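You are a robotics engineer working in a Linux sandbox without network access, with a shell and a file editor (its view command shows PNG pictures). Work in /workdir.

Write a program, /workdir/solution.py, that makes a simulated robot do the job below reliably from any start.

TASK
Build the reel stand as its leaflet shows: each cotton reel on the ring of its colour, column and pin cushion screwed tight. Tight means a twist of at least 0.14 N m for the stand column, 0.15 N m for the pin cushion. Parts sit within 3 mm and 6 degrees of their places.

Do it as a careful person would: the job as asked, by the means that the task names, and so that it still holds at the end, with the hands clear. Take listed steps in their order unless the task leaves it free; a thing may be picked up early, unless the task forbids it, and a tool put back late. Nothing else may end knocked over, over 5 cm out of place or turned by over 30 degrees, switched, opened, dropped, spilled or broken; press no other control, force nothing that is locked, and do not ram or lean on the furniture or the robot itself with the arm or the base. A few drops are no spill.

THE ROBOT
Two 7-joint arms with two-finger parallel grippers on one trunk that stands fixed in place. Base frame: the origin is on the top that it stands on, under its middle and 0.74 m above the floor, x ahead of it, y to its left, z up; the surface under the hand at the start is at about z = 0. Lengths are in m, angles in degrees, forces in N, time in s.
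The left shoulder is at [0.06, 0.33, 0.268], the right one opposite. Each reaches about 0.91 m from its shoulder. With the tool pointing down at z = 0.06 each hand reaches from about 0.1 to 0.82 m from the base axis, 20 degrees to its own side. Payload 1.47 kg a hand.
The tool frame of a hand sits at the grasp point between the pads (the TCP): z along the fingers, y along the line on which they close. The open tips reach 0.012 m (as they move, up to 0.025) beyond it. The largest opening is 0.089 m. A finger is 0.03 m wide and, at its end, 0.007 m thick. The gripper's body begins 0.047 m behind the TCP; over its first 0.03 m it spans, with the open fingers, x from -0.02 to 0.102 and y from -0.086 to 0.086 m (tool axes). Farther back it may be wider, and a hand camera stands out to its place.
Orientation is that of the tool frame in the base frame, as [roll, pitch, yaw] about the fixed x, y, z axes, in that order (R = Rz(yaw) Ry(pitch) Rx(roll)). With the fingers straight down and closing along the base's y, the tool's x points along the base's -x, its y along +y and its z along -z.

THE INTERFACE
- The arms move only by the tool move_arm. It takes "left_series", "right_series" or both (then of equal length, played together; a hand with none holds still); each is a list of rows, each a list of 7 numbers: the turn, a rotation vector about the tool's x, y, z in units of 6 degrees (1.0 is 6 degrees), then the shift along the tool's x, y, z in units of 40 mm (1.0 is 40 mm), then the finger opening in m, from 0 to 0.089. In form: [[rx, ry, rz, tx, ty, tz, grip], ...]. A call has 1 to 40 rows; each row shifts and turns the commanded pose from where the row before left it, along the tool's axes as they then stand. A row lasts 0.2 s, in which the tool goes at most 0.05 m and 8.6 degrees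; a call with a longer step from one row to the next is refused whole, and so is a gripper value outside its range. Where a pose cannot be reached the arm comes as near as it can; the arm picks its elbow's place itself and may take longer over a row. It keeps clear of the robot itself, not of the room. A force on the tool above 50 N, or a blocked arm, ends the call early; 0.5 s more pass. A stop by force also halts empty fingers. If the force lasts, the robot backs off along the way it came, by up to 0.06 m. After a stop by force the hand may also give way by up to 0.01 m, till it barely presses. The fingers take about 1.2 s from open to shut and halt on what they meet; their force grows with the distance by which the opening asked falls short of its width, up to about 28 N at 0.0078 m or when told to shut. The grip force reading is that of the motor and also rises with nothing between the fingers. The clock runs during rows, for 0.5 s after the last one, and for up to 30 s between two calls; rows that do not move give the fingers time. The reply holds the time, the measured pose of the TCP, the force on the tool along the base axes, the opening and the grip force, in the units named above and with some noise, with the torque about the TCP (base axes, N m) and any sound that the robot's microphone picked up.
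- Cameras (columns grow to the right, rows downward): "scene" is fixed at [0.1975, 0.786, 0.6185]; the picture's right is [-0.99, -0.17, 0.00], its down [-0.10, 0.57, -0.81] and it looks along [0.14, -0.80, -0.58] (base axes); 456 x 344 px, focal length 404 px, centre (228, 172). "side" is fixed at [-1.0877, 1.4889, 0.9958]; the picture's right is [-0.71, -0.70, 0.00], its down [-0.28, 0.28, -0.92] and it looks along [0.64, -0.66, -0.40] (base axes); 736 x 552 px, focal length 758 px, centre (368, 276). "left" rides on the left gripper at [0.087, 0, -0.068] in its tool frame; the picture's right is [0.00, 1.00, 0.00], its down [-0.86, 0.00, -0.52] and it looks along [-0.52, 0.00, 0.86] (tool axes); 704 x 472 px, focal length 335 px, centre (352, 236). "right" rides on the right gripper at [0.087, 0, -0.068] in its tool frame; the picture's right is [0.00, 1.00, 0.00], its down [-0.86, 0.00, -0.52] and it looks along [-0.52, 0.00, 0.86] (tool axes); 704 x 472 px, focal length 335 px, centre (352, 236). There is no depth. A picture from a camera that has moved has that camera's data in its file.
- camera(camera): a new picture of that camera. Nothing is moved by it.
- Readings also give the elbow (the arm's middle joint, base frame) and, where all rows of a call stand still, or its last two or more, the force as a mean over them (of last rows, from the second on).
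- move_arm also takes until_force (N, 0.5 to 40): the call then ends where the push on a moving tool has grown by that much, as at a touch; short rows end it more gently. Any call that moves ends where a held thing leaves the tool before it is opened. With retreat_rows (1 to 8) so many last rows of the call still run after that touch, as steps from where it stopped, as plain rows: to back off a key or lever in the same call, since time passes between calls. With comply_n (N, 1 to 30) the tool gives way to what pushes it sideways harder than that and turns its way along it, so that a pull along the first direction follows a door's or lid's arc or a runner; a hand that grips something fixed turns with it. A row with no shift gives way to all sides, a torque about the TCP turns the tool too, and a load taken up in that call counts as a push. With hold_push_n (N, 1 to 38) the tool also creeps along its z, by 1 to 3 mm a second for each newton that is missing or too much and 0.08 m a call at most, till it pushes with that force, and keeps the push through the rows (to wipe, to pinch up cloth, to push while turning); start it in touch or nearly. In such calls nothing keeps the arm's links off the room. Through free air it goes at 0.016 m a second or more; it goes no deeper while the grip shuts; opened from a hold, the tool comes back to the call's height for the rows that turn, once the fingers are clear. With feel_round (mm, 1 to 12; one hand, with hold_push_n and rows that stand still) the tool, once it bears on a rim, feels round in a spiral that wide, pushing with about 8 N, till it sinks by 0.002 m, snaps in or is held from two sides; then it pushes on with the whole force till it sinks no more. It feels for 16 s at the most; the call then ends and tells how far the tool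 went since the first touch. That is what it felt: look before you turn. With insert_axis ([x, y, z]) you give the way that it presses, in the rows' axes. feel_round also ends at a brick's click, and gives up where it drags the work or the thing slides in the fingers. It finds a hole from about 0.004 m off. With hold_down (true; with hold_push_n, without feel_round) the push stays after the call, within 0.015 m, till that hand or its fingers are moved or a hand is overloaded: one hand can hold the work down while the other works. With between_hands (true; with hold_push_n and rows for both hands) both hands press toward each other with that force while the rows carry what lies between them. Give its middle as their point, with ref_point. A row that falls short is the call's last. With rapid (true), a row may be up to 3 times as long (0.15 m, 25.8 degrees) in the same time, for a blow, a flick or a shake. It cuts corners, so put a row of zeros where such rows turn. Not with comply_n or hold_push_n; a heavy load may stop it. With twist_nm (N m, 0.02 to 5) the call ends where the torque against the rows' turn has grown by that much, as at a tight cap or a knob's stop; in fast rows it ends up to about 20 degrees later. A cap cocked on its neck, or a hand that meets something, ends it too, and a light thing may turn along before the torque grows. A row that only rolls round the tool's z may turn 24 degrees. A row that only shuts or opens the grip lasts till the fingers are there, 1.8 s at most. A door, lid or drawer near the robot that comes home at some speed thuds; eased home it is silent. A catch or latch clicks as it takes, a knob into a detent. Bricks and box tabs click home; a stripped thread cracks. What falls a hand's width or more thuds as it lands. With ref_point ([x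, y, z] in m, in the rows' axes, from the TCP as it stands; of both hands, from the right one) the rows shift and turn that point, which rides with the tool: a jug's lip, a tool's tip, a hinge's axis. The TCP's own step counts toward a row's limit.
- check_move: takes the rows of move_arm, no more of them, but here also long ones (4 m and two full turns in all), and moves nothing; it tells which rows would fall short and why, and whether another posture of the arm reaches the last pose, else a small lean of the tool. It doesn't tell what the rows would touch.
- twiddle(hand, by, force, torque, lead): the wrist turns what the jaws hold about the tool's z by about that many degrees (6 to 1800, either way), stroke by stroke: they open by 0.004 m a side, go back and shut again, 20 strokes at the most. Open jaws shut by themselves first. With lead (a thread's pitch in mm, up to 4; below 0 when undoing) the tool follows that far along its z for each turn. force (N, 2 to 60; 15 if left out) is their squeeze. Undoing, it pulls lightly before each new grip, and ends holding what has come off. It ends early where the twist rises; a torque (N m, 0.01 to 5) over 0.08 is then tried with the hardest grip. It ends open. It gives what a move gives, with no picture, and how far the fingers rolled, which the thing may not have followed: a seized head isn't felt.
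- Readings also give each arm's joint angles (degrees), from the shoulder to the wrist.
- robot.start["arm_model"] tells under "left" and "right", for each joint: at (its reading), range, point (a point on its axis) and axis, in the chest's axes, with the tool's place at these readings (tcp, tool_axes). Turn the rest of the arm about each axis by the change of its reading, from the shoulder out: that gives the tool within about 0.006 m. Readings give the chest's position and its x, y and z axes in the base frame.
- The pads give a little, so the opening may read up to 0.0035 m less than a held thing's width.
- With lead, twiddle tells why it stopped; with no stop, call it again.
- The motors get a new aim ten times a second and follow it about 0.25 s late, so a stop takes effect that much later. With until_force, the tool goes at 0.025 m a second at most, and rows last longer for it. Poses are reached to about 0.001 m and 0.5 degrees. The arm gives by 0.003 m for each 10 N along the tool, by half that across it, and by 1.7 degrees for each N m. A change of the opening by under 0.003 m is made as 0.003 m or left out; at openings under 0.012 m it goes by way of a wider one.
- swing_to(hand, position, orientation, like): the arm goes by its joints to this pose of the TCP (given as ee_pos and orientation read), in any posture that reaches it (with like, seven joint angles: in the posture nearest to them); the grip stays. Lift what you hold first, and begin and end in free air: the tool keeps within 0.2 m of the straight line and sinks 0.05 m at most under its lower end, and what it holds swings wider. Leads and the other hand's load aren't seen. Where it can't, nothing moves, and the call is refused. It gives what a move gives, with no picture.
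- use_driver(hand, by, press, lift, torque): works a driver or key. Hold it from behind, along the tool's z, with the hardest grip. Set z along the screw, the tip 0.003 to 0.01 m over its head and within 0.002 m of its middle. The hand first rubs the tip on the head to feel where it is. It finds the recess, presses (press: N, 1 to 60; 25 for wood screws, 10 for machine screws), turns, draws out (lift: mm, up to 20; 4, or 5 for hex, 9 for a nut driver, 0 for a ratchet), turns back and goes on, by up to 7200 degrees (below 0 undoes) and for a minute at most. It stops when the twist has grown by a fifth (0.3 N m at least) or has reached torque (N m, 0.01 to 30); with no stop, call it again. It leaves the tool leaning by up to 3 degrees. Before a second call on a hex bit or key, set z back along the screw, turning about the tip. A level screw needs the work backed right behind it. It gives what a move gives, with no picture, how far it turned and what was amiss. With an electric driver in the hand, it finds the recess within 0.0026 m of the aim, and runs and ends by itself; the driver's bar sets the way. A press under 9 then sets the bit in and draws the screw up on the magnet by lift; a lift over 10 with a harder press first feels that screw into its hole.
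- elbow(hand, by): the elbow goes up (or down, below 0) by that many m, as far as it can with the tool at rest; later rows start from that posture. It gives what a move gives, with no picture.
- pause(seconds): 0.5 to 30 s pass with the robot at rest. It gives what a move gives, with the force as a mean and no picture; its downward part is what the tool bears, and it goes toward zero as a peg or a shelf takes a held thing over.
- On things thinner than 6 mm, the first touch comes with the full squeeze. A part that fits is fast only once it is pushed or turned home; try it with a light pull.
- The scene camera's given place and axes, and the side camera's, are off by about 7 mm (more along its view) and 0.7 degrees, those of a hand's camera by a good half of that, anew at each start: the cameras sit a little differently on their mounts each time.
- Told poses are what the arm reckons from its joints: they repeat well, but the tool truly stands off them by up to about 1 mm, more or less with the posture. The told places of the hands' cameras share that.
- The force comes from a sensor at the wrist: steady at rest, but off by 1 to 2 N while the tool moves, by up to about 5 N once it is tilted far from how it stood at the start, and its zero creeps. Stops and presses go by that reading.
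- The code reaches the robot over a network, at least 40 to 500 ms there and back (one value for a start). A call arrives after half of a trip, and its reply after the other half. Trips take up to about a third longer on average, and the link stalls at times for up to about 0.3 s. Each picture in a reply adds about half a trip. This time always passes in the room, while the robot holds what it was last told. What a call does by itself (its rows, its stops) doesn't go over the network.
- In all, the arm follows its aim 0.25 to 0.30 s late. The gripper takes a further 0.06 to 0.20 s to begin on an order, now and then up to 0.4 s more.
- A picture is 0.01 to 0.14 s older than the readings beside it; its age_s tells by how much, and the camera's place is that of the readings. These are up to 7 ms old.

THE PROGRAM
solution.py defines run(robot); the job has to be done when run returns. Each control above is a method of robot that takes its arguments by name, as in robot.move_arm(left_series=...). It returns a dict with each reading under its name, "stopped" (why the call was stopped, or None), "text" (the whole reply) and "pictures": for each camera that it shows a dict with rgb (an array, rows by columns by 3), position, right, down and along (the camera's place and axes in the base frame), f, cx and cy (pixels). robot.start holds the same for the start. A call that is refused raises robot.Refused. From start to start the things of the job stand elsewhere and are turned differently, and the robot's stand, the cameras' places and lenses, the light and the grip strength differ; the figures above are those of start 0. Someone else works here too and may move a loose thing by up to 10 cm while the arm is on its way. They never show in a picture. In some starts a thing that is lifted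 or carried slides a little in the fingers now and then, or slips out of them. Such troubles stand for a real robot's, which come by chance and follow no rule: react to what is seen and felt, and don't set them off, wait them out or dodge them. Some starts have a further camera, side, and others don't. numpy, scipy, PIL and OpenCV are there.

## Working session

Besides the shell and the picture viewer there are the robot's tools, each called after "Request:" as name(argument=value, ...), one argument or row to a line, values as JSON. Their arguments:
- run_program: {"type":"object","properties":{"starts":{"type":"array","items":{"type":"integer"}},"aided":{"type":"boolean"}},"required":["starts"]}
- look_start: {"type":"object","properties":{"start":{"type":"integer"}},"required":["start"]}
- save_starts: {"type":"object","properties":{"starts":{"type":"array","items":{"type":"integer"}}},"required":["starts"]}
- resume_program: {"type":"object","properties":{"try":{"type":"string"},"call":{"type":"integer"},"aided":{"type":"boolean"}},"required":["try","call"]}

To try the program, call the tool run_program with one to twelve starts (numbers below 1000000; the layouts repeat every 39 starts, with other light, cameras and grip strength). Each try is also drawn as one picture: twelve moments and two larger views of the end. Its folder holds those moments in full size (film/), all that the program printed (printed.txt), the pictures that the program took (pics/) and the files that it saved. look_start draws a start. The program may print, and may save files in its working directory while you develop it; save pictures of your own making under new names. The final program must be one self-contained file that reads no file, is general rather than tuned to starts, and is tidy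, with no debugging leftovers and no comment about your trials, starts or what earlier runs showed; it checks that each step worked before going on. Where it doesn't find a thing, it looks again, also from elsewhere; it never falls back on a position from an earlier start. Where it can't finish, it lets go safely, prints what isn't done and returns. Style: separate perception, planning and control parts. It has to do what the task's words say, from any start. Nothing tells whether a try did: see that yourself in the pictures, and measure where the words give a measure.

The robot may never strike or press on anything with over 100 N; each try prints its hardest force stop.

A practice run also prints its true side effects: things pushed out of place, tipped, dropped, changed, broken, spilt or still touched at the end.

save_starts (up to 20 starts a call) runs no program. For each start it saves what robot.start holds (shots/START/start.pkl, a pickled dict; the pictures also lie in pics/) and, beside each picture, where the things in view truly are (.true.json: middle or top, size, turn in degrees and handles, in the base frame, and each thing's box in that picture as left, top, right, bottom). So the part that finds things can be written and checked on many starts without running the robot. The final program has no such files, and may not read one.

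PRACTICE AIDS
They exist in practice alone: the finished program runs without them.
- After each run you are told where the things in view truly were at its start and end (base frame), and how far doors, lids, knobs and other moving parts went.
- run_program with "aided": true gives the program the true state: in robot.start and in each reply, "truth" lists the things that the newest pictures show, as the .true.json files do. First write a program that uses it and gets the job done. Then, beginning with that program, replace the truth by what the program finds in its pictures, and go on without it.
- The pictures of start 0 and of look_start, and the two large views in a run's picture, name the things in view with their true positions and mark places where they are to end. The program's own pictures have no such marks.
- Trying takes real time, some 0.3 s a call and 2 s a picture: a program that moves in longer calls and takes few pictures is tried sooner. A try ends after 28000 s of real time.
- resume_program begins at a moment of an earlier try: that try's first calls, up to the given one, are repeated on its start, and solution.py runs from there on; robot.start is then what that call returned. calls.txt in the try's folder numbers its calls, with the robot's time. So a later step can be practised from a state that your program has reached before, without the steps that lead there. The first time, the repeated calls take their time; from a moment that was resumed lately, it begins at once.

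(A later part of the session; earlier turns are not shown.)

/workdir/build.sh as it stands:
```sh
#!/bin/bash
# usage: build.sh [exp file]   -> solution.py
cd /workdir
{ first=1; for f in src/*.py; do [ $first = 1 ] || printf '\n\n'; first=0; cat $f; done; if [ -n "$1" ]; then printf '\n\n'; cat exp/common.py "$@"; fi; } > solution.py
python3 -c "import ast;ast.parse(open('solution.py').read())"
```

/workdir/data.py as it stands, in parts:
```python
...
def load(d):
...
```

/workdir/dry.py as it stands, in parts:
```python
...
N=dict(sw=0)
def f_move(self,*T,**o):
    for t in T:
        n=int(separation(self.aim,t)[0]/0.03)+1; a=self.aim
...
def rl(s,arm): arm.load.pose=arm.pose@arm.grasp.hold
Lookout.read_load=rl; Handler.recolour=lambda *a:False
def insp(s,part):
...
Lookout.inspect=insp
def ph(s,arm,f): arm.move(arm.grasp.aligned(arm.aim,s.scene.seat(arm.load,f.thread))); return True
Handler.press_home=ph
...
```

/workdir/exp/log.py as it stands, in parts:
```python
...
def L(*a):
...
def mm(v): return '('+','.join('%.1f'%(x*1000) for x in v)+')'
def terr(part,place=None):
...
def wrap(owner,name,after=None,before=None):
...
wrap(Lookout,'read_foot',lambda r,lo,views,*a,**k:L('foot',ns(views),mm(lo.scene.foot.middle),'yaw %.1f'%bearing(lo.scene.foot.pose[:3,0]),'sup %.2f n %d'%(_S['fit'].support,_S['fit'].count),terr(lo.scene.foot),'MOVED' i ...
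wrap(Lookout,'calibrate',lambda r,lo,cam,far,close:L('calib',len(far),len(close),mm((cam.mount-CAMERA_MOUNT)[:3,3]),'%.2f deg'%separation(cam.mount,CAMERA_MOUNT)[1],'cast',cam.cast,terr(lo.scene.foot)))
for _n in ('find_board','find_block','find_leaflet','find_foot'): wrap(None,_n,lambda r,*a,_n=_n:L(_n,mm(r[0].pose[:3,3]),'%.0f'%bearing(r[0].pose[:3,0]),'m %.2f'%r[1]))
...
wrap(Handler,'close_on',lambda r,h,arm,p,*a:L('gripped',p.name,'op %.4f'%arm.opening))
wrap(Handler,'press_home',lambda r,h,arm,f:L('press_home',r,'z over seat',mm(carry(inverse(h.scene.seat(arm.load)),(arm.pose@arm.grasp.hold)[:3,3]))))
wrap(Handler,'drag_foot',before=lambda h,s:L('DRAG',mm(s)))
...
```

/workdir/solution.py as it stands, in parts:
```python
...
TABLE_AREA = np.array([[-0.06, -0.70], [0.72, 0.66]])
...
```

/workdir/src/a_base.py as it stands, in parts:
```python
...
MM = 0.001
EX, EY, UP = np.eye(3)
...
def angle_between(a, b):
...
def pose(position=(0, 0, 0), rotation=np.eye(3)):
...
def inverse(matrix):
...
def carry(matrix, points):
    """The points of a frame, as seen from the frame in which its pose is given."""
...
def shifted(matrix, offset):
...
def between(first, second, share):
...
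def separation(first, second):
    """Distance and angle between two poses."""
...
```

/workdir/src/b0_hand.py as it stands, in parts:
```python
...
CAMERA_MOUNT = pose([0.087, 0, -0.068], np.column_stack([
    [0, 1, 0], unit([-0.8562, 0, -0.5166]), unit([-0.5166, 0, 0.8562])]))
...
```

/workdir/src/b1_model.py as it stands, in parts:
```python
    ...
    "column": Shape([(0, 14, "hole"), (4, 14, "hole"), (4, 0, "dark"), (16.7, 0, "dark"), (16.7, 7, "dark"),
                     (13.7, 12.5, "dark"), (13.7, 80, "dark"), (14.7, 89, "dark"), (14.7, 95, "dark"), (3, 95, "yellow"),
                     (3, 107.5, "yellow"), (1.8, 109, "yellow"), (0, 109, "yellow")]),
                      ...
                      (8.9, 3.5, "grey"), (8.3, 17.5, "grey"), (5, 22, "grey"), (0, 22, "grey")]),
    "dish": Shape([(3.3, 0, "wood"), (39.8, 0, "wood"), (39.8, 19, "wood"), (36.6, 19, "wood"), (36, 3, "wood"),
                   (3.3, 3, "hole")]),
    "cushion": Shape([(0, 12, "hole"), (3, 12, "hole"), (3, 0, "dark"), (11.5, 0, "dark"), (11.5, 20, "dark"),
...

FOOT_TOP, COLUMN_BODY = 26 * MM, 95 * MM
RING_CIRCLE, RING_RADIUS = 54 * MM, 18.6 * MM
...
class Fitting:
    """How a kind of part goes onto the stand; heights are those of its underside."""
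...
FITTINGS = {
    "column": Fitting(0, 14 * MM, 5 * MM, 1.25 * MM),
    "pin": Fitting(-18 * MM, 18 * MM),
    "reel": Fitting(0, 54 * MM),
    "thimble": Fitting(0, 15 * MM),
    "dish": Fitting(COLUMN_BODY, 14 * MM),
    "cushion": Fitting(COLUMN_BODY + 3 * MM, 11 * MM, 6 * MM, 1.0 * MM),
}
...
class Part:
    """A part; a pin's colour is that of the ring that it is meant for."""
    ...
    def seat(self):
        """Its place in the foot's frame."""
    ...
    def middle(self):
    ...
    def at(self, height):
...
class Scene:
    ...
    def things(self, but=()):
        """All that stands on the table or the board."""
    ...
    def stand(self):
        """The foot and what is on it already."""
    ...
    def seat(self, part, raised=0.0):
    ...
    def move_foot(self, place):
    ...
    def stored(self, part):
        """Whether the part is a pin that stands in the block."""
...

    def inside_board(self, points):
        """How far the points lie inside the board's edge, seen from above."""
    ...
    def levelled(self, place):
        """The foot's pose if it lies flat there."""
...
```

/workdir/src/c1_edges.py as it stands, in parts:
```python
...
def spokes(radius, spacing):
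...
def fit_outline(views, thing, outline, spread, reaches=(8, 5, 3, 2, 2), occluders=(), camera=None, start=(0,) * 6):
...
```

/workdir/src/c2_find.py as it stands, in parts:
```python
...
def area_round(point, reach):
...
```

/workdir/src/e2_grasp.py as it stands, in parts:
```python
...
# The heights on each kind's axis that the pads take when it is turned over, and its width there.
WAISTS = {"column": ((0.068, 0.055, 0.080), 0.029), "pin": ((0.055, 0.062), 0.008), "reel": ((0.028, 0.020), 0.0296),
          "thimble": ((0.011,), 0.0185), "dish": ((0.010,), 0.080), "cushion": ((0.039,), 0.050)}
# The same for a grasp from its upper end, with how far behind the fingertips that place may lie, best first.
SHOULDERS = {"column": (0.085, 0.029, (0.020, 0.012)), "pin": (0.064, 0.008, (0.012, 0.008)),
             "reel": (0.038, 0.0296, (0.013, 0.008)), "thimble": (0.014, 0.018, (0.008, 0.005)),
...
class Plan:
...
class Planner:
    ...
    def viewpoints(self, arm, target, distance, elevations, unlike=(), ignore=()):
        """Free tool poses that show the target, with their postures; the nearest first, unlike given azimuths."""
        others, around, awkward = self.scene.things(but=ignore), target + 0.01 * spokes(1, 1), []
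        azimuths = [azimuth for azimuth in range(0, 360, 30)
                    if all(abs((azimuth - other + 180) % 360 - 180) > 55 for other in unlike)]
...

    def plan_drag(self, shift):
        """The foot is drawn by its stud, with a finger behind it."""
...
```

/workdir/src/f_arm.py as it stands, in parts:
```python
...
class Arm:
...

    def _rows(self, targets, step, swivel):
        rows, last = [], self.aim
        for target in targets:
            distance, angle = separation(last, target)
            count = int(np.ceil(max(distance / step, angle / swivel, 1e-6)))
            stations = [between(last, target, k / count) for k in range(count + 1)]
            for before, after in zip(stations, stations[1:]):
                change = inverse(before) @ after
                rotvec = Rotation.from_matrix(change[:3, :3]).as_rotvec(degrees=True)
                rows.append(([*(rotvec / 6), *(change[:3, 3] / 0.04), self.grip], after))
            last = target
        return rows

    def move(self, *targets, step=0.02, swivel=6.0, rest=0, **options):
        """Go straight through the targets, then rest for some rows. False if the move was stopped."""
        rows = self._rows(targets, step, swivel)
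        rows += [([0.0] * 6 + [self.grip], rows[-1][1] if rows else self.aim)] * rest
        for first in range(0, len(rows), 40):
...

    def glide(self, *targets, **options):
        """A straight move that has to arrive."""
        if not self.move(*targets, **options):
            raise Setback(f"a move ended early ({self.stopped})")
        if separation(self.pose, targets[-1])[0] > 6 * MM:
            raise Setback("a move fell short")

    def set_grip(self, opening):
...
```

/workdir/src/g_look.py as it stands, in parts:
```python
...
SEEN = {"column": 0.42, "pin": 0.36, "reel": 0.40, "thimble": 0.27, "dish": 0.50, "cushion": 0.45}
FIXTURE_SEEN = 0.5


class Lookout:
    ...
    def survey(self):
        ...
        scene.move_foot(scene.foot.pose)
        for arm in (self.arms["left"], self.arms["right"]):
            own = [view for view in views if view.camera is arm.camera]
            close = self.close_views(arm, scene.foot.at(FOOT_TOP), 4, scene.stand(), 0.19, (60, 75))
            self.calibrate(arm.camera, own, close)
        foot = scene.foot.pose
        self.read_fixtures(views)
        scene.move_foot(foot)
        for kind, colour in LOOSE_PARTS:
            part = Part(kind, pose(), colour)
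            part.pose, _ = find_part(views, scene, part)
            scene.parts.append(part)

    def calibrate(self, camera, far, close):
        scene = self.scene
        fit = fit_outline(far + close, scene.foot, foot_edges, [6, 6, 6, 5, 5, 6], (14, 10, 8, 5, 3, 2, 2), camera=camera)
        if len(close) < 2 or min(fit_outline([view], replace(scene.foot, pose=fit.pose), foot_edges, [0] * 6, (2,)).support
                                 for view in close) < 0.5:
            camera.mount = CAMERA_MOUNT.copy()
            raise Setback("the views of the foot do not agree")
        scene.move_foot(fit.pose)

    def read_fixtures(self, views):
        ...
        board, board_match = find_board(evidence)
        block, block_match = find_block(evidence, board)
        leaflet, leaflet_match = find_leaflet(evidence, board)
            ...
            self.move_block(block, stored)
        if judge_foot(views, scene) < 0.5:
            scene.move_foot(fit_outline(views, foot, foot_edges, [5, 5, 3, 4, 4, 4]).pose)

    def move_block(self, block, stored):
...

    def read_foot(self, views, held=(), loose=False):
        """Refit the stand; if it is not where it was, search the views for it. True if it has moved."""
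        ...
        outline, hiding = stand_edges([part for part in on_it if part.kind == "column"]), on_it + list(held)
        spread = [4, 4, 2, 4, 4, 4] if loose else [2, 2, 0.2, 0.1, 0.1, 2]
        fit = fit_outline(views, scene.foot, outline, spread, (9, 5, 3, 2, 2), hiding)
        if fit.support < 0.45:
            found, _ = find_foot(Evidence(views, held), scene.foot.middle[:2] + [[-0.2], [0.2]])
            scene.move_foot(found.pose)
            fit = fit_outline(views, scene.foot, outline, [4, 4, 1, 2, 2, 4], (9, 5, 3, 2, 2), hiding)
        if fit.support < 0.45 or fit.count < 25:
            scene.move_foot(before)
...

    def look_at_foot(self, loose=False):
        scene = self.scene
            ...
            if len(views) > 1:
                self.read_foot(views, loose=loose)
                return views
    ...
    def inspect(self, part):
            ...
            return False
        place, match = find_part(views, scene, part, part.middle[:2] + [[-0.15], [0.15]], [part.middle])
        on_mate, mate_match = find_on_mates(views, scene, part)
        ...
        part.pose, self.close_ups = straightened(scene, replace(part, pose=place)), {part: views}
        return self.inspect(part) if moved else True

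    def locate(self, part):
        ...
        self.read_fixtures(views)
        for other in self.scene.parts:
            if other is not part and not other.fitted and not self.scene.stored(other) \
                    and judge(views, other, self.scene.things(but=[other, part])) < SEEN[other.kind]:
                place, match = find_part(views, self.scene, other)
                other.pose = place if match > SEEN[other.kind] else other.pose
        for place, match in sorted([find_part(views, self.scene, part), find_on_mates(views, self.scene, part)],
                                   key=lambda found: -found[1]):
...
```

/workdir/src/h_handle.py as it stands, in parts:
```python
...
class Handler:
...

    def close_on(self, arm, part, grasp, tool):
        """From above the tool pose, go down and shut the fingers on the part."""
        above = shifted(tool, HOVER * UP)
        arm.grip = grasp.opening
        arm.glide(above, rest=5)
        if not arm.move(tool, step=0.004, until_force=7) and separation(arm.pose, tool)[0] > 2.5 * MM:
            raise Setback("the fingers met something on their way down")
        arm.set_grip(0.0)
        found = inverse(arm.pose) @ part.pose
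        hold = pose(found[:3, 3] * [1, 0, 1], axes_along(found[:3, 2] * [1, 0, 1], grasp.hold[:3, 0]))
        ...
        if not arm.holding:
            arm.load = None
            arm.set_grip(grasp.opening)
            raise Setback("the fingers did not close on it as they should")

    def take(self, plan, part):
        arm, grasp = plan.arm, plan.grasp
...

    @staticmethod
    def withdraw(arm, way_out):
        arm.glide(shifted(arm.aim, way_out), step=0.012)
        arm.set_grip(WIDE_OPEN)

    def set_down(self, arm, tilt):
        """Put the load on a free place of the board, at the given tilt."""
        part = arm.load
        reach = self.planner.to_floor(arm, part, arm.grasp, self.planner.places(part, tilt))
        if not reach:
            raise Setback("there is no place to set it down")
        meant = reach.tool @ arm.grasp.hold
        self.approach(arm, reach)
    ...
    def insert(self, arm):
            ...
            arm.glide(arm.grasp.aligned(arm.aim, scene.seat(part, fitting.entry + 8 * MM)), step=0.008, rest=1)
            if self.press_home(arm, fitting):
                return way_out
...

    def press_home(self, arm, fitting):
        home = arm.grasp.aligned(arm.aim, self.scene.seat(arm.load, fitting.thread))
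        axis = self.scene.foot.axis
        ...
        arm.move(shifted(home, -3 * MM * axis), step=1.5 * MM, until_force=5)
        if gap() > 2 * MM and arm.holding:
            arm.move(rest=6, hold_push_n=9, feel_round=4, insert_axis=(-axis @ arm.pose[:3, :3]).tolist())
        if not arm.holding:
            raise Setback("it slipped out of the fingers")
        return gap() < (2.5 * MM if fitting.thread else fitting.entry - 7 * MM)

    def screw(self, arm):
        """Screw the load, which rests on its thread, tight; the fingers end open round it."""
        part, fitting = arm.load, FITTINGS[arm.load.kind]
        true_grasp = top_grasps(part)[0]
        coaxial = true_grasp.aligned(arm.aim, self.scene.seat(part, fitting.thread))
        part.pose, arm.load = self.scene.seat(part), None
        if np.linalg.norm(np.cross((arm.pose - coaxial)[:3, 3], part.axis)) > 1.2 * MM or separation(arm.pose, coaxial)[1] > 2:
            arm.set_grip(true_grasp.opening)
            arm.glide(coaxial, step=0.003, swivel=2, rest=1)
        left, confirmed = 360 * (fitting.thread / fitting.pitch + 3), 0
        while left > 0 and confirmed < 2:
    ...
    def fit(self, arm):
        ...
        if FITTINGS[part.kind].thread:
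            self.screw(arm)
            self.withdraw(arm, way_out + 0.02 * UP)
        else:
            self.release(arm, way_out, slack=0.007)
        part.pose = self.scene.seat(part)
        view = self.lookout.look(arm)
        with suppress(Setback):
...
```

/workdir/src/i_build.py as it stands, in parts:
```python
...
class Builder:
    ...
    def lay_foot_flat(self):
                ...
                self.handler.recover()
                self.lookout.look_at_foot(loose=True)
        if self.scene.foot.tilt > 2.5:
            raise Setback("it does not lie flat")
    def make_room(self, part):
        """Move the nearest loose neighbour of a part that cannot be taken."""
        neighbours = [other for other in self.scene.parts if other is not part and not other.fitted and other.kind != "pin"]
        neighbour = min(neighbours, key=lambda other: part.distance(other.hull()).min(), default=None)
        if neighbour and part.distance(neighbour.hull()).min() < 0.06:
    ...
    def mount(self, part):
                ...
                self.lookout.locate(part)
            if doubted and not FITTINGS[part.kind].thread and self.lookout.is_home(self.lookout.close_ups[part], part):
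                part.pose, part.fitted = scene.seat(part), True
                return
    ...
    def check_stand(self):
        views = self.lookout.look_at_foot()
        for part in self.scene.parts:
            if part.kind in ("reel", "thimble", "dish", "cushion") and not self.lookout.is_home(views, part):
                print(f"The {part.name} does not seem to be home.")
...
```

```bash
cd /workdir && cp -r src src_bak_ctx4 && python3 - <<'EOF'
import re
def sub(path, old, new, count=1):
    s=open(path).read()
    assert s.count(old)>=1, (path, old)
    if count==1: assert s.count(old)==1, (path, old, s.count(old))
    open(path,'w').write(s.replace(old,new))
m='src/b1_model.py'
sub(m,'''(13.7, 80, "dark"), (14.7, 89, "dark"), (14.7, 95, "dark"), (3, 95, "yellow"),''','''(13.7, 77, "dark"), (14.7, 86, "dark"), (14.7, 92, "dark"), (3, 92, "yellow"),''')
sub(m,'''(36, 3, "wood"),
                   (3.3, 3, "hole")''','''(36, 5, "wood"),
                   (3.3, 5, "hole")''')
sub(m,'26 * MM, 95 * MM','26 * MM, 92 * MM')
sub(m,'Fitting(COLUMN_BODY, 14 * MM)','Fitting(COLUMN_BODY, 17 * MM)')
sub(m,'Fitting(COLUMN_BODY + 3 * MM, 11 * MM, 6 * MM, 1.0 * MM)','Fitting(COLUMN_BODY + 5.5 * MM, 11.5 * MM, 6 * MM, 1.0 * MM)')
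sub(m,'''    def inside_board(self, points):''','''    def loose(self):
        """The parts that lie about."""
        return [part for part in self.parts if not part.fitted and not self.stored(part)]

    def on_mate(self, part):
        """Whether the part has gone some way onto its mate."""
        offset = carry(inverse(self.seat(part)), part.at(0))
        return np.hypot(*offset[:2]) < 3.5 * MM and offset[2] < FITTINGS[part.kind].entry - 3 * MM and part.tilt < 8

    def inside_board(self, points):''')
sub('src/e2_grasp.py','"column": ((0.068, 0.055, 0.080), 0.029)','"column": ((0.066, 0.054, 0.078), 0.029)')
sub('src/e2_grasp.py','"column": (0.085, 0.029, (0.020, 0.012))','"column": (0.083, 0.029, (0.019, 0.012))')
sub('src/e2_grasp.py','''        others, around, awkward = self.scene.things(but=ignore), target + 0.01 * spokes(1, 1), []
''','''        around, awkward = target + 0.01 * spokes(1, 1), []
        others = [thing for thing in self.scene.things(but=ignore) if thing.distance(around).min() > 0]
''')
sub('src/e2_grasp.py','''    def plan_drag(self, shift):''','''    def plan_tightening(self, part):
        """How to come down round a part that is on its thread already."""
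        plans = [Plan(arm, grasp, reach, reach.cost) for arm in self.space.arms.values() for grasp in top_grasps(part)[:2]
                 for reach in [self.to_seat(arm, part, grasp)] if reach]
        return min(plans, key=lambda plan: plan.cost, default=None)

    def plan_drag(self, shift):''')
a='src/f_arm.py'
sub(a,'''        """A straight move that has to arrive."""
        if not self.move(*targets, **options):
            raise Setback(f"a move ended early ({self.stopped})")
        if separation(self.pose, targets[-1])[0] > 6 * MM:
            raise Setback("a move fell short")
''','''        """A straight move through free air that has to arrive; an offset left by an earlier push is made good."""
        for allowed in (1.3 * MM, 4 * MM):
            if not self.move(target, **options):
                raise Setback(f"a move ended early ({self.stopped})")
            distance, angle = separation(self.pose, target)
            if distance < allowed and angle < allowed / MM:
                return
            self.aim = self.pose
        raise Setback("a move fell short")
''')
sub(a,'def glide(self, *targets, **options):','def glide(self, target, **options):')
sub(a,'''    def _rows(self, targets, step, swivel):
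        rows, last = [], self.aim
        for target in targets:
            distance, angle = separation(last, target)
            count = int(np.ceil(max(distance / step, angle / swivel, 1e-6)))
            stations = [between(last, target, k / count) for k in range(count + 1)]
            for before, after in zip(stations, stations[1:]):
                change = inverse(before) @ after
                rotvec = Rotation.from_matrix(change[:3, :3]).as_rotvec(degrees=True)
                rows.append(([*(rotvec / 6), *(change[:3, 3] / 0.04), self.grip], after))
            last = target
        return rows

    def move(self, *targets, step=0.02, swivel=6.0, rest=0, **options):
        """Go straight through the targets, then rest for some rows. False if the move was stopped."""
        rows = self._rows(targets, step, swivel)
''','''    def _rows(self, target, step, swivel):
        distance, angle = separation(self.aim, target)
        count = int(np.ceil(max(distance / step, angle / swivel, 1e-6)))
        stations = [between(self.aim, target, k / count) for k in range(count + 1)]
        for before, after in zip(stations, stations[1:]):
            change = inverse(before) @ after
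            rotvec = Rotation.from_matrix(change[:3, :3]).as_rotvec(degrees=True)
            yield [*(rotvec / 6), *(change[:3, 3] / 0.04), self.grip], after

    def move(self, target=None, step=0.02, swivel=6.0, rest=0, **options):
        """Go straight to the target, if any, then rest for some rows. False if the move was stopped."""
        rows = [] if target is None else list(self._rows(target, step, swivel))
''')
g='src/g_look.py'
sub(g,'''        for arm in (self.arms["left"], self.arms["right"]):
            own = [view for view in views if view.camera is arm.camera]
            close = self.close_views(arm, scene.foot.at(FOOT_TOP), 4, scene.stand(), 0.19, (60, 75))
            self.calibrate(arm.camera, own, close)
        foot = scene.foot.pose
        self.read_fixtures(views)
        scene.move_foot(foot)
        for kind, colour in LOOSE_PARTS:
            part = Part(kind, pose(), colour)
            part.pose, _ = find_part(views, scene, part)
            scene.parts.append(part)

    def calibrate(self, camera, far, close):
        scene = self.scene
        fit = fit_outline(far + close, scene.foot, foot_edges, [6, 6, 6, 5, 5, 6], (14, 10, 8, 5, 3, 2, 2), camera=camera)
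        if len(close) < 2 or min(fit_outline([view], replace(scene.foot, pose=fit.pose), foot_edges, [0] * 6, (2,)).support
                                 for view in close) < 0.5:
            camera.mount = CAMERA_MOUNT.copy()
            raise Setback("the views of the foot do not agree")
        scene.move_foot(fit.pose)
''','''        self.calibrate(views)
        self.read_fixtures(views)
        matches = {}
        for kind, colour in LOOSE_PARTS:
            part = Part(kind, pose(), colour)
            part.pose, matches[part] = find_part(views, scene, part)
            scene.parts.append(part)
        for part, match in matches.items():
            if match < SEEN[part.kind] + 0.1:
                with suppress(Setback):
                    self.locate(part)

    def calibrate(self, far=()):
        """Set each camera's mount right, and the foot's pose, by views of the foot's rings from all sides."""
        scene = self.scene
        for arm in sorted(self.arms.values(), key=lambda arm: arm.parked):
            close = self.close_views(arm, scene.foot.at(FOOT_TOP), 4, scene.stand(), 0.19, (60, 75))
            views, mount = [view for view in far if view.camera is arm.camera] + close, arm.camera.mount
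            foot = replace(scene.foot, pose=fit_outline(views, scene.foot, foot_edges, [6, 6, 6, 5, 5, 6],
                                                        (14, 10, 8, 5, 3, 2), camera=arm.camera).pose)
            if foot.tilt < LEVEL:
                foot.pose = scene.levelled(foot.pose)
                foot.pose = fit_outline(views, foot, foot_edges, [3, 3, 0, 0, 0, 2], (8, 5, 3, 2, 2), camera=arm.camera).pose
            if len(close) < 2 or min(fit_outline([view], foot, foot_edges, [0] * 6, (2,)).support for view in close) < 0.5:
                arm.camera.mount = mount
                raise Setback("the views of the foot do not agree")
            scene.move_foot(foot.pose)
''')
sub(g,'FIXTURE_SEEN = 0.5\n','FIXTURE_SEEN = 0.5\nLEVEL = 2.0\n')
sub(g,'find_block(evidence, board)','find_block(evidence, board, area_round(scene.block.pose[:3, 3], 0.15) if scene.block else TABLE_AREA)')
sub(g,'''        if judge_foot(views, scene) < 0.5:
            scene.move_foot(fit_outline(views, foot, foot_edges, [5, 5, 3, 4, 4, 4]).pose)
''','''        if judge_foot(views, scene) < 0.4:
            scene.move_foot(self.settled(views, foot, foot_edges, scene.stand()[1:]).pose)
''')
sub(g,'''    def read_foot(self, views, held=(), loose=False):''','''    def settled(self, views, foot, outline, hiding):
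        """The fit of a foot that may have been moved, and may be tilted."""
        fit = fit_outline(views, foot, outline, [4, 4, 2, 4, 4, 4], (9, 5, 3, 2, 2), hiding)
        if angle_between(fit.pose[:3, 2], UP) > LEVEL and self.scene.inside_board(fit.pose[:3, 3]) < 0.02:
            return fit
        return fit_outline(views, replace(foot, pose=self.scene.levelled(fit.pose)), outline, [2, 2, 0, 0, 0, 2], (5, 3, 2, 2), hiding)

    def read_foot(self, views, held=()):''')
sub(g,'''        spread = [4, 4, 2, 4, 4, 4] if loose else [2, 2, 0.2, 0.1, 0.1, 2]
        fit = fit_outline(views, scene.foot, outline, spread, (9, 5, 3, 2, 2), hiding)
        if fit.support < 0.45:
            found, _ = find_foot(Evidence(views, held), scene.foot.middle[:2] + [[-0.2], [0.2]])
            scene.move_foot(found.pose)
            fit = fit_outline(views, scene.foot, outline, [4, 4, 1, 2, 2, 4], (9, 5, 3, 2, 2), hiding)
''','''        fit = fit_outline(views, scene.foot, outline, [2, 2, 0, 0, 0, 2], (9, 5, 3, 2, 2), hiding)
        if fit.support < 0.45:
            scene.move_foot(find_foot(Evidence(views, held), area_round(scene.foot.middle, 0.2))[0].pose)
            fit = self.settled(views, scene.foot, outline, hiding)
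''')
sub(g,'def look_at_foot(self, loose=False):','def look_at_foot(self):')
sub(g,'self.read_foot(views, loose=loose)','self.read_foot(views)')
sub(g,'part.middle[:2] + [[-0.15], [0.15]]','area_round(part.middle, 0.15)')
sub(g,'''        return self.inspect(part) if moved else True
''','''        if moved:
            return self.inspect(part)
        self.refresh(views, [other for other in scene.loose() if other is not part
                             and np.linalg.norm(other.middle - part.middle) < 0.13], 0.12)
        return True

    def refresh(self, views, parts, reach):
        """Find again, within reach of where they were, those of the parts that the views do not bear out."""
        for part in parts:
            if judge(views, part, self.scene.things(but=[part])) < SEEN[part.kind] + 0.05:
                place, match = find_part(views, self.scene, part, area_round(part.middle, reach), [part.middle])
                if match > SEEN[part.kind] + 0.08:
                    part.pose = place
''')
sub(g,'''        for other in self.scene.parts:
            if other is not part and not other.fitted and not self.scene.stored(other) \\
                    and judge(views, other, self.scene.things(but=[other, part])) < SEEN[other.kind]:
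                place, match = find_part(views, self.scene, other)
                other.pose = place if match > SEEN[other.kind] else other.pose
''','''        self.refresh(views, [other for other in self.scene.loose() if other is not part], 0.3)
''')
h='src/h_handle.py'
sub(h,'if self.press_home(arm, fitting):','if self.press_home(arm, fitting, spiral=3 + 2 * attempt):')
sub(h,'def press_home(self, arm, fitting):\n','def press_home(self, arm, fitting, spiral):\n        """Go down gently; on a rim, feel round for the hole. True if the part has gone in."""\n')
sub(h,'''        if gap() > 2 * MM and arm.holding:
            arm.move(rest=6, hold_push_n=9, feel_round=4, insert_axis=(-axis @ arm.pose[:3, :3]).tolist())
        if not arm.holding:
            raise Setback("it slipped out of the fingers")
        return gap() < (2.5 * MM if fitting.thread else fitting.entry - 7 * MM)

    def screw(self, arm):
        """Screw the load, which rests on its thread, tight; the fingers end open round it."""
        part, fitting = arm.load, FITTINGS[arm.load.kind]
        true_grasp = top_grasps(part)[0]
        coaxial = true_grasp.aligned(arm.aim, self.scene.seat(part, fitting.thread))
        part.pose, arm.load = self.scene.seat(part), None
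        if np.linalg.norm(np.cross((arm.pose - coaxial)[:3, 3], part.axis)) > 1.2 * MM or separation(arm.pose, coaxial)[1] > 2:
            arm.set_grip(true_grasp.opening)
            arm.glide(coaxial, step=0.003, swivel=2, rest=1)
        left, confirmed''','''        sank = gap() > 2.5 * MM and arm.holding and not arm.move(
            rest=6, hold_push_n=9, feel_round=spiral, insert_axis=(-axis @ arm.pose[:3, :3]).tolist())
        if not arm.holding:
            raise Setback("it slipped out of the fingers")
        return gap() < (fitting.entry - 7 * MM if sank and not fitting.thread else 2.5 * MM)

    def centre_on(self, arm):
        """Leave the load on its thread, with the hand in line with it."""
        part, grasp = arm.load, top_grasps(arm.load)[0]
        part.pose, arm.load = self.scene.seat(part, FITTINGS[part.kind].thread), None
        coaxial = grasp.aligned(arm.aim, part.pose)
        if np.linalg.norm(np.cross((arm.pose - coaxial)[:3, 3], part.axis)) > 1.2 * MM or separation(arm.pose, coaxial)[1] > 2:
            arm.set_grip(grasp.opening)
            arm.glide(coaxial, step=0.003, swivel=2, rest=1)

    def screw(self, arm, part):
        """Screw the part between the fingers tight; they end open round it."""
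        fitting = FITTINGS[part.kind]
        left, confirmed''')
sub(h,'''            self.screw(arm)
            self.withdraw(arm, way_out + 0.02 * UP)
        else:
            self.release(arm, way_out, slack=0.007)
        part.pose = self.scene.seat(part)
''','''            self.centre_on(arm)
            self.screw(arm, part)
            self.withdraw(arm, way_out + 0.02 * UP)
        else:
            self.release(arm, way_out, slack=0.007)
        self.check_home(arm, part)

    def tighten(self, part):
        """Screw on a part that is on its thread already; to lift it would lift the stand."""
        plan = self.planner.plan_tightening(part)
        if not plan:
            raise Setback("it cannot be reached on the stand")
        arm, height = plan.arm, (part.at(0) - self.scene.seat(part)[:3, 3]) @ part.axis
        self.approach(arm, plan.reach)
        if self.lookout.read_foot([self.lookout.look(arm)], [part]):
            raise Setback("the stand has moved")
        self.go_round(arm, plan.grasp, plan.grasp.aligned(plan.reach.tool, self.scene.seat(part, height)))
        self.screw(arm, part)
        self.withdraw(arm, HOVER * UP)
        self.check_home(arm, part)

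    def check_home(self, arm, part):
        part.pose = self.scene.seat(part)
''')
sub(h,'''    def close_on(self, arm, part, grasp, tool):
        """From above the tool pose, go down and shut the fingers on the part."""
        above = shifted(tool, HOVER * UP)
        arm.grip = grasp.opening
        arm.glide(above, rest=5)
        if not arm.move(tool, step=0.004, until_force=7) and separation(arm.pose, tool)[0] > 2.5 * MM:
            raise Setback("the fingers met something on their way down")
        arm.set_grip(0.0)
''','''    @staticmethod
    def go_round(arm, grasp, tool):
        """From above the tool pose, go down to it with the fingers open."""
        arm.grip = grasp.opening
        arm.glide(shifted(tool, HOVER * UP), rest=5)
        if not arm.move(tool, step=0.004, until_force=7) and separation(arm.pose, tool)[0] > 2.5 * MM:
            raise Setback("the fingers met something on their way down")

    def close_on(self, arm, part, grasp, tool):
        self.go_round(arm, grasp, tool)
        arm.set_grip(0.0)
''')
sub(h,'''                arm.load = None
            self.rise(arm)
''','''                arm.load = None
            if not arm.grip:
                arm.set_grip(arm.opening + 0.01)
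            self.rise(arm)
''')
b='src/i_build.py'
sub(b,'self.lookout.look_at_foot(loose=True)\n','self.lookout.calibrate()\n')
sub(b,'self.scene.foot.tilt > 2.5','self.scene.foot.tilt > LEVEL')
sub(b,'''            if doubted and not FITTINGS[part.kind].thread and self.lookout.is_home(self.lookout.close_ups[part], part):
''','''            if FITTINGS[part.kind].thread and scene.on_mate(part):
                self.handler.tighten(part)
                return
            if scene.on_mate(part) and self.lookout.is_home(self.lookout.close_ups[part], part):
''')
sub(b,'''        neighbours = [other for other in self.scene.parts if other is not part and not other.fitted and other.kind != "pin"]
''','''        neighbours = [other for other in self.scene.loose() if other is not part and other.kind != "pin"]
''')
sub('exp/log.py',"wrap(Lookout,'calibrate',lambda r,lo,cam,far,close:L('calib',len(far),len(close),mm((cam.mount-CAMERA_MOUNT)[:3,3]),'%.2f deg'%separation(cam.mount,CAMERA_MOUNT)[1],'cast',cam.cast,terr(lo.scene.foot)))",
 "wrap(Lookout,'calibrate',lambda r,lo,*a:L('calib',*[(mm((x.camera.mount-CAMERA_MOUNT)[:3,3]),'%.2f deg'%separation(x.camera.mount,CAMERA_MOUNT)[1]) for x in lo.arms.values()],terr(lo.scene.foot)))")
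sub('exp/log.py',"lambda r,h,arm,f:L('press_home'","lambda r,h,arm,f,**k:L('press_home'")
sub('dry.py','def ph(s,arm,f):','def ph(s,arm,f,**k):')
sub('dry.py','def f_move(self,*T,**o):\n    for t in T:','def f_move(self,T=None,**o):\n    for t in ([] if T is None else [T]):')
sub('dry.py',"Handler.recolour=lambda *a:False","Handler.recolour=lambda *a:False; Lookout.calibrate=lambda s,*a:s.scene.move_foot(s.scene.levelled(s.scene.foot.pose))")
EOF
export OMP_NUM_THREADS=1 OPENBLAS_NUM_THREADS=1; ./build.sh exp/log.py && timeout 500 python3 dry.py 0 7 2>&1 | tail -20; cat runs/013_start0/log.txt | cut -c1-220 | head -90
```

```text
layout 0 shift [ 0.046 -0.006  0.   ]
   missing [] swings 81 t 22
layout 7 shift None
   plan column [0.277  0.26   0.0249] 91 -> 90 right cost 1.8 (g 0.0 pick 0.8) lean 90 t 4.5
   missing [] swings 93 t 23
    0 c0 p0 SWEEP
   61 c38 p12 find_foot (189.3,36.3,9.4) -33 m 0.92
   61 c38 p12 find_board (337.7,38.6,0.0) -3 m 0.74
   61 c38 p12 find_block (423.8,239.1,9.0) -5 m 0.78
   61 c38 p12 find_leaflet (513.5,-15.8,0.0) -1 m 0.78
   76 c50 p16 calib 6 4 (-0.0,2.0,2.6) 0.16 deg cast [-0.016 -0.052  0.   ] err(-0.3,0.2,-2.4) tilt 6/6
  101 c65 p20 calib 6 4 (-2.6,2.0,-2.0) 0.50 deg cast [-0.008 -0.044  0.   ] err(-0.2,0.4,1.9) tilt 6/6
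  101 c65 p20 find_foot (191.7,38.0,10.0) -32 m 0.92
  101 c65 p20 find_board (337.7,42.0,0.0) -3 m 0.74
  101 c65 p20 find_block (421.8,239.4,9.0) -3 m 0.80
  101 c65 p20 find_leaflet (513.2,-13.3,0.0) -0 m 0.80
  101 c65 p20 find dish 0..11 (203.8,234.3,17.1) m 0.84 tilt 11
  101 c65 p20 find column 0..11 (337.2,333.1,22.8) m 0.65 tilt 91
  101 c65 p20 find cushion 0..11 (388.6,-260.1,38.7) m 0.70 tilt 0
  101 c65 p20 find red reel 0..11 (367.8,-93.7,34.0) m 0.73 tilt 0
  101 c65 p20 find yellow reel 0..11 (198.8,-108.2,33.7) m 0.69 tilt 0
  101 c65 p20 find green reel 0..11 (308.7,-233.9,33.5) m 0.64 tilt 0
  101 c65 p20 find blue reel 0..11 (-85.4,-576.4,15.9) m 0.31 tilt 87
  101 c65 p20 find purple reel 0..11 (384.8,-350.7,24.4) m 0.68 tilt 0
  101 c65 p20 find thimble 0..11 (284.8,-186.0,20.3) m 0.39 tilt 1
  101 c65 p20 DRAG (46.0,-6.0,0.0)
  121 c68 p21 foot [20] (191.6,36.7,30.9) yaw -32.8 sup 1.00 n 190 err(-0.4,0.7,1.9) tilt 6/6 
  130 c71 p21 gripped foot op 0.0076
  141 c75 p21 RECOVER None []
  154 c85 p24 foot [21, 22, 23] (238.2,29.5,31.7) yaw -33.8 sup 1.00 n 570 err(0.2,-0.5,1.7) tilt 0/0 
  166 c93 p26 find column [24, 25] (337.6,332.8,22.4) m 0.59 err(-0.4,-0.2,-2.6) tilt 91/91
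  166 c93 p26 PLAN column (337.6,332.8,22.4) t91 az131 -> (0, 'left', 'cost 5.1 lean 37 open 0.043') dt 2
  175 c97 p27 confirmed column err(-0.4,-0.1,-2.5) tilt 91/91 m 0.58
  183 c100 p27 gripped column op 0.0285
  185 c101 p27   reply left [] (336.0,336.0,95.3) op 0.0000 F [ 0.3 -1.1  1.4] stopped in row 5 (left hand): the held thing left the tool; the commanded pose is now the measured one
  185 c101 p27 RECOVER Setback('a move ended early (stopped in row 5 (left hand): the held thing left the tool; the commanded pose is now the measured one)') ['mount', 'take', 'glide']
  198 c110 p29 find column [27, 28] (332.7,342.0,21.2) m 0.66 err(0.7,0.0,-2.8) tilt 92/91
  198 c110 p29 PLAN column (332.7,342.0,21.2) t92 az126 -> (0, 'left', 'cost 4.0 lean 46 open 0.043') dt 1
  205 c114 p30 confirmed column err(0.6,-0.1,-2.2) tilt 92/91 m 0.55
  213 c117 p30 gripped column op 0.0293
  220 c122 p31 inhand column 30 shift (0.3,-0.0,4.0) ang 0.3 m 0.61 err(-1.9,5.2,-3.7) tilt 0/1 | before err(-1.0,2.7,-0.7) tilt 0/1
  226 c124 p31   reply left ['until_force'] (327.8,295.6,90.9) op 0.0293 F [-0.9  0.9  0.1] stopped in row 13 (left hand): the force on the tool changed by as much as was asked; the commanded pose now lies on the row's l
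  238 c134 p33 find column [31, 32] (323.7,307.2,61.3) m 0.61 err(-0.3,0.2,-2.7) tilt 0/0
  238 c134 p33 PLAN column (323.7,307.2,61.3) t0 az0 -> (None, 'left', 'cost 0.6 lean 0 open 0.043') dt 0
  241 c137 p34 confirmed column err(-0.2,0.2,-2.7) tilt 0/0 m 0.60
  250 c140 p34 gripped column op 0.0293
  256 c144 p35 inhand column 34 shift (-1.7,0.1,4.2) ang 0.1 m 0.49 err(0.6,1.5,-6.2) tilt 0/0 | before err(-0.1,-0.1,-2.0) tilt 0/0
  256 c144 p35 find_foot (238.4,26.0,6.8) -34 m 0.75
  256 c144 p35 foot [34] (238.4,29.6,27.1) yaw -33.7 sup 1.00 n 157 err(0.4,-0.4,-2.9) tilt 0/0 
  261 c146 p35   reply left ['until_force'] (237.8,28.0,136.4) op 0.0293 F [-0.3  0.3  1. ] stopped in row 12 (left hand): the force on the tool changed by as much as was asked; the commanded pose now lies on the row's l
  266 c147 p35   reply left ['hold_push_n', 'feel_round', 'insert_axis'] (238.1,29.4,126.8) op 0.0293 F [-0.5 -0.5  1.1] the left tool went since the first touch: [0.0, 0.0023, -0.0094] | stopped in row 6 (left hand): it
  266 c147 p35 press_home True z over seat (-0.4,0.4,-0.1)
  305 c148 p35   reply left ['hand', 'by', 'force', 'torque', 'lead'] (238.2,29.6,124.1) op 0.0437 F [-0.3  0.   0.5] fingers rolled: 540.0 | strokes: 5
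  345 c149 p35   reply left ['hand', 'by', 'force', 'torque', 'lead'] (237.4,29.4,120.8) op 0.0437 F [-0.2  0.1  0.3] fingers rolled: 540.0 | strokes: 5
  384 c150 p35   reply left ['hand', 'by', 'force', 'torque', 'lead'] (235.9,30.2,119.7) op 0.0429 F [-0.1  0.2  0.3] fingers rolled: 349.0 | strokes: 5 | stopped: the twist at the wrist rose to the torque asked for
  396 c151 p35   reply left ['hand', 'by', 'force', 'torque', 'lead'] (235.9,30.4,119.5) op 0.0437 F [-0.2  0.   0.2] fingers rolled: 2.0 | strokes: 2 | stopped: the twist at the wrist rose to the torque asked for
  401 c155 p36 foot [35] (236.5,29.1,27.1) yaw -35.1 sup 1.00 n 170 err(0.5,0.1,-2.9) tilt 0/0 
  401 c155 p36 onmate column [35] off (-0.2,0.4,-3.5) m 0.58 err(0.4,0.4,-5.9) tilt 0/0
  401 c155 p36 is_home column False
  401 c155 p36 RECOVER Setback('the foot cannot be looked at') ['mount', 'fit', 'look_at_foot']
  411 c162 p38 find column [36, 37] (236.0,29.1,87.2) m 0.52 err(-0.0,0.1,-2.8) tilt 0/0
  411 c162 p38 onmate column [36, 37] off (-0.3,0.0,-0.3) m 0.52 err(0.1,0.1,-2.7) tilt 0/0
  411 c162 p38 PLAN column (236.1,29.1,87.3) t0 az0 -> (None, 'left', 'cost 0.0 lean 0 open 0.043') dt 0
  415 c165 p39 confirmed column err(-0.0,0.1,-2.7) tilt 0/0 m 0.48
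  424 c168 p39 gripped column op 0.0289
  428 c172 p40 inhand column 39 shift (-1.4,0.2,4.3) ang 0.1 m 0.44 err(-1.4,0.9,-6.8) tilt 0/0 | before err(-0.1,0.3,-2.5) tilt 0/0
  428 c172 p40 find_foot (228.6,38.2,14.5) -70 m 0.60
  428 c172 p40 RECOVER Setback('the foot is not to be seen') ['mount', 'fit', 'insert', 'bring_over_seat', 'read_foot']
  435 c177 p41 inhand column 40 shift (0.5,0.1,0.3) ang 0.1 m 0.42 err(-2.7,0.7,-6.2) tilt 0/3 | before err(-3.2,1.1,-5.9) tilt 0/3
  444 c182 p42 inhand column 41 shift (0.1,0.0,9.1) ang 0.3 m 0.26 err(14.4,-7.8,-35.7) tilt 0/0 | before err(14.4,-7.8,-26.5) tilt 0/0
  449 c184 p42   reply left ['until_force'] (321.8,280.5,102.5) op 0.0285 F [ -0.1  -0.1 -12.7] stopped in row 12 (left hand): the force on the tool changed by as much as was asked; the commanded pose now lies on the row
  463 c194 p44 find column [42, 43] (326.5,281.2,27.9) m 0.33 err(18.5,-7.8,-62.1) tilt 95/0
  463 c194 p44 SWEEP
  525 c233 p56 find_foot (314.2,291.7,9.0) -65 m 0.92
  525 c233 p56 find_board (338.0,40.4,0.0) -3 m 0.78
  525 c233 p56 find_block (696.6,-441.3,9.0) -0 m 0.63
  525 c233 p56 find_leaflet (513.6,-15.6,0.0) 0 m 0.74
  525 c233 p56 find blue reel 44..55 (496.4,13.6,21.9) m 0.45 tilt 73
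  525 c233 p56 find column 44..55 (233.3,658.7,28.6) m 0.20 tilt 77
  525 c233 p56 onmate column 44..55 off (-0.2,-0.1,-2.6) m 0.55 err(-0.2,-0.5,-4.2) tilt 0/0
  537 c239 p58 find column [56, 57] (222.4,328.1,26.6) m 0.15 err(-88.6,36.1,-63.4) tilt 90/0
  537 c239 p58 onmate column [56, 57] off (-0.4,0.0,-0.1) m 0.49 err(-0.1,-0.3,-1.7) tilt 0/0
  537 c239 p58 PLAN column (310.9,291.7,88.3) t0 az0 -> (None, 'left', 'cost 1.0 lean 0 open 0.043') dt 0
  540 c242 p59 confirmed column err(-0.0,-0.3,-1.7) tilt 0/0 m 0.41
  549 c245 p59 gripped column op 0.0293
  554 c249 p60 inhand column 59 shift (-1.7,0.2,4.8) ang 0.1 m 0.37 err(-2.1,0.0,-6.6) tilt 0/0 | before err(-0.3,0.2,-1.8) tilt 0/0
  554 c249 p60 find_foot (295.7,285.2,11.0) -95 m 0.59
  554 c249 p60 RECOVER Setback('the foot is not to be seen') ['mount', 'fit', 'insert', 'bring_over_seat', 'read_foot']
  562 c254 p61 inhand column 60 shift (2.4,0.0,0.8) ang 8.3 m 0.42 err(-1.8,-0.6,-6.9) tilt 8/8 | before err(-4.2,-1.0,-6.1) tilt 0/8
  568 c258 p62 inhand column 61 shift (3.2,-0.1,4.1) ang 6.0 m 0.22 err(-1.9,-0.9,-37.1) tilt 6/1 | before err(-4.5,-1.5,-32.6) tilt 0/1
  572 c260 p62   reply left ['until_force'] (428.2,108.6,136.6) op 0.0285 F [-2.7  0.  -8.2] stopped in row 2 (left hand): the force on the tool changed by as much as was asked; the commanded pose now lies on the row's l
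  585 c269 p64 find column [62, 63] (295.4,-24.0,31.5) m 0.31 err(-100.6,-111.0,-80.5) tilt 101/21
  585 c269 p64 SWEEP
  650 c308 p76 find_foot (411.0,103.8,17.2) -67 m 0.63
  650 c308 p76 find_board (339.7,39.7,0.0) -3 m 0.81
```

```bash
cd /workdir && python3 - <<'EOF'
exec(open('/dev/stdin').read()) if False else None
def sub(path, old, new):
    s=open(path).read()
    assert s.count(old)==1, (path, old, s.count(old))
    open(path,'w').write(s.replace(old,new))
sub('src/i_build.py','''                self.lookout.calibrate()
''','''                self.lookout.look_at_foot()
            self.lookout.calibrate()
''')
EOF
cat > ed.py <<'EOF'
def sub(path, old, new):
    path = path if '/' in path else __import__('glob').glob(f'/workdir/src/{path}_*.py')[0]
    s=open(path).read()
    assert s.count(old)==1, (path, old, s.count(old))
    open(path,'w').write(s.replace(old,new))
EOF
./build.sh exp/log.py
```

```text
(no output)
```

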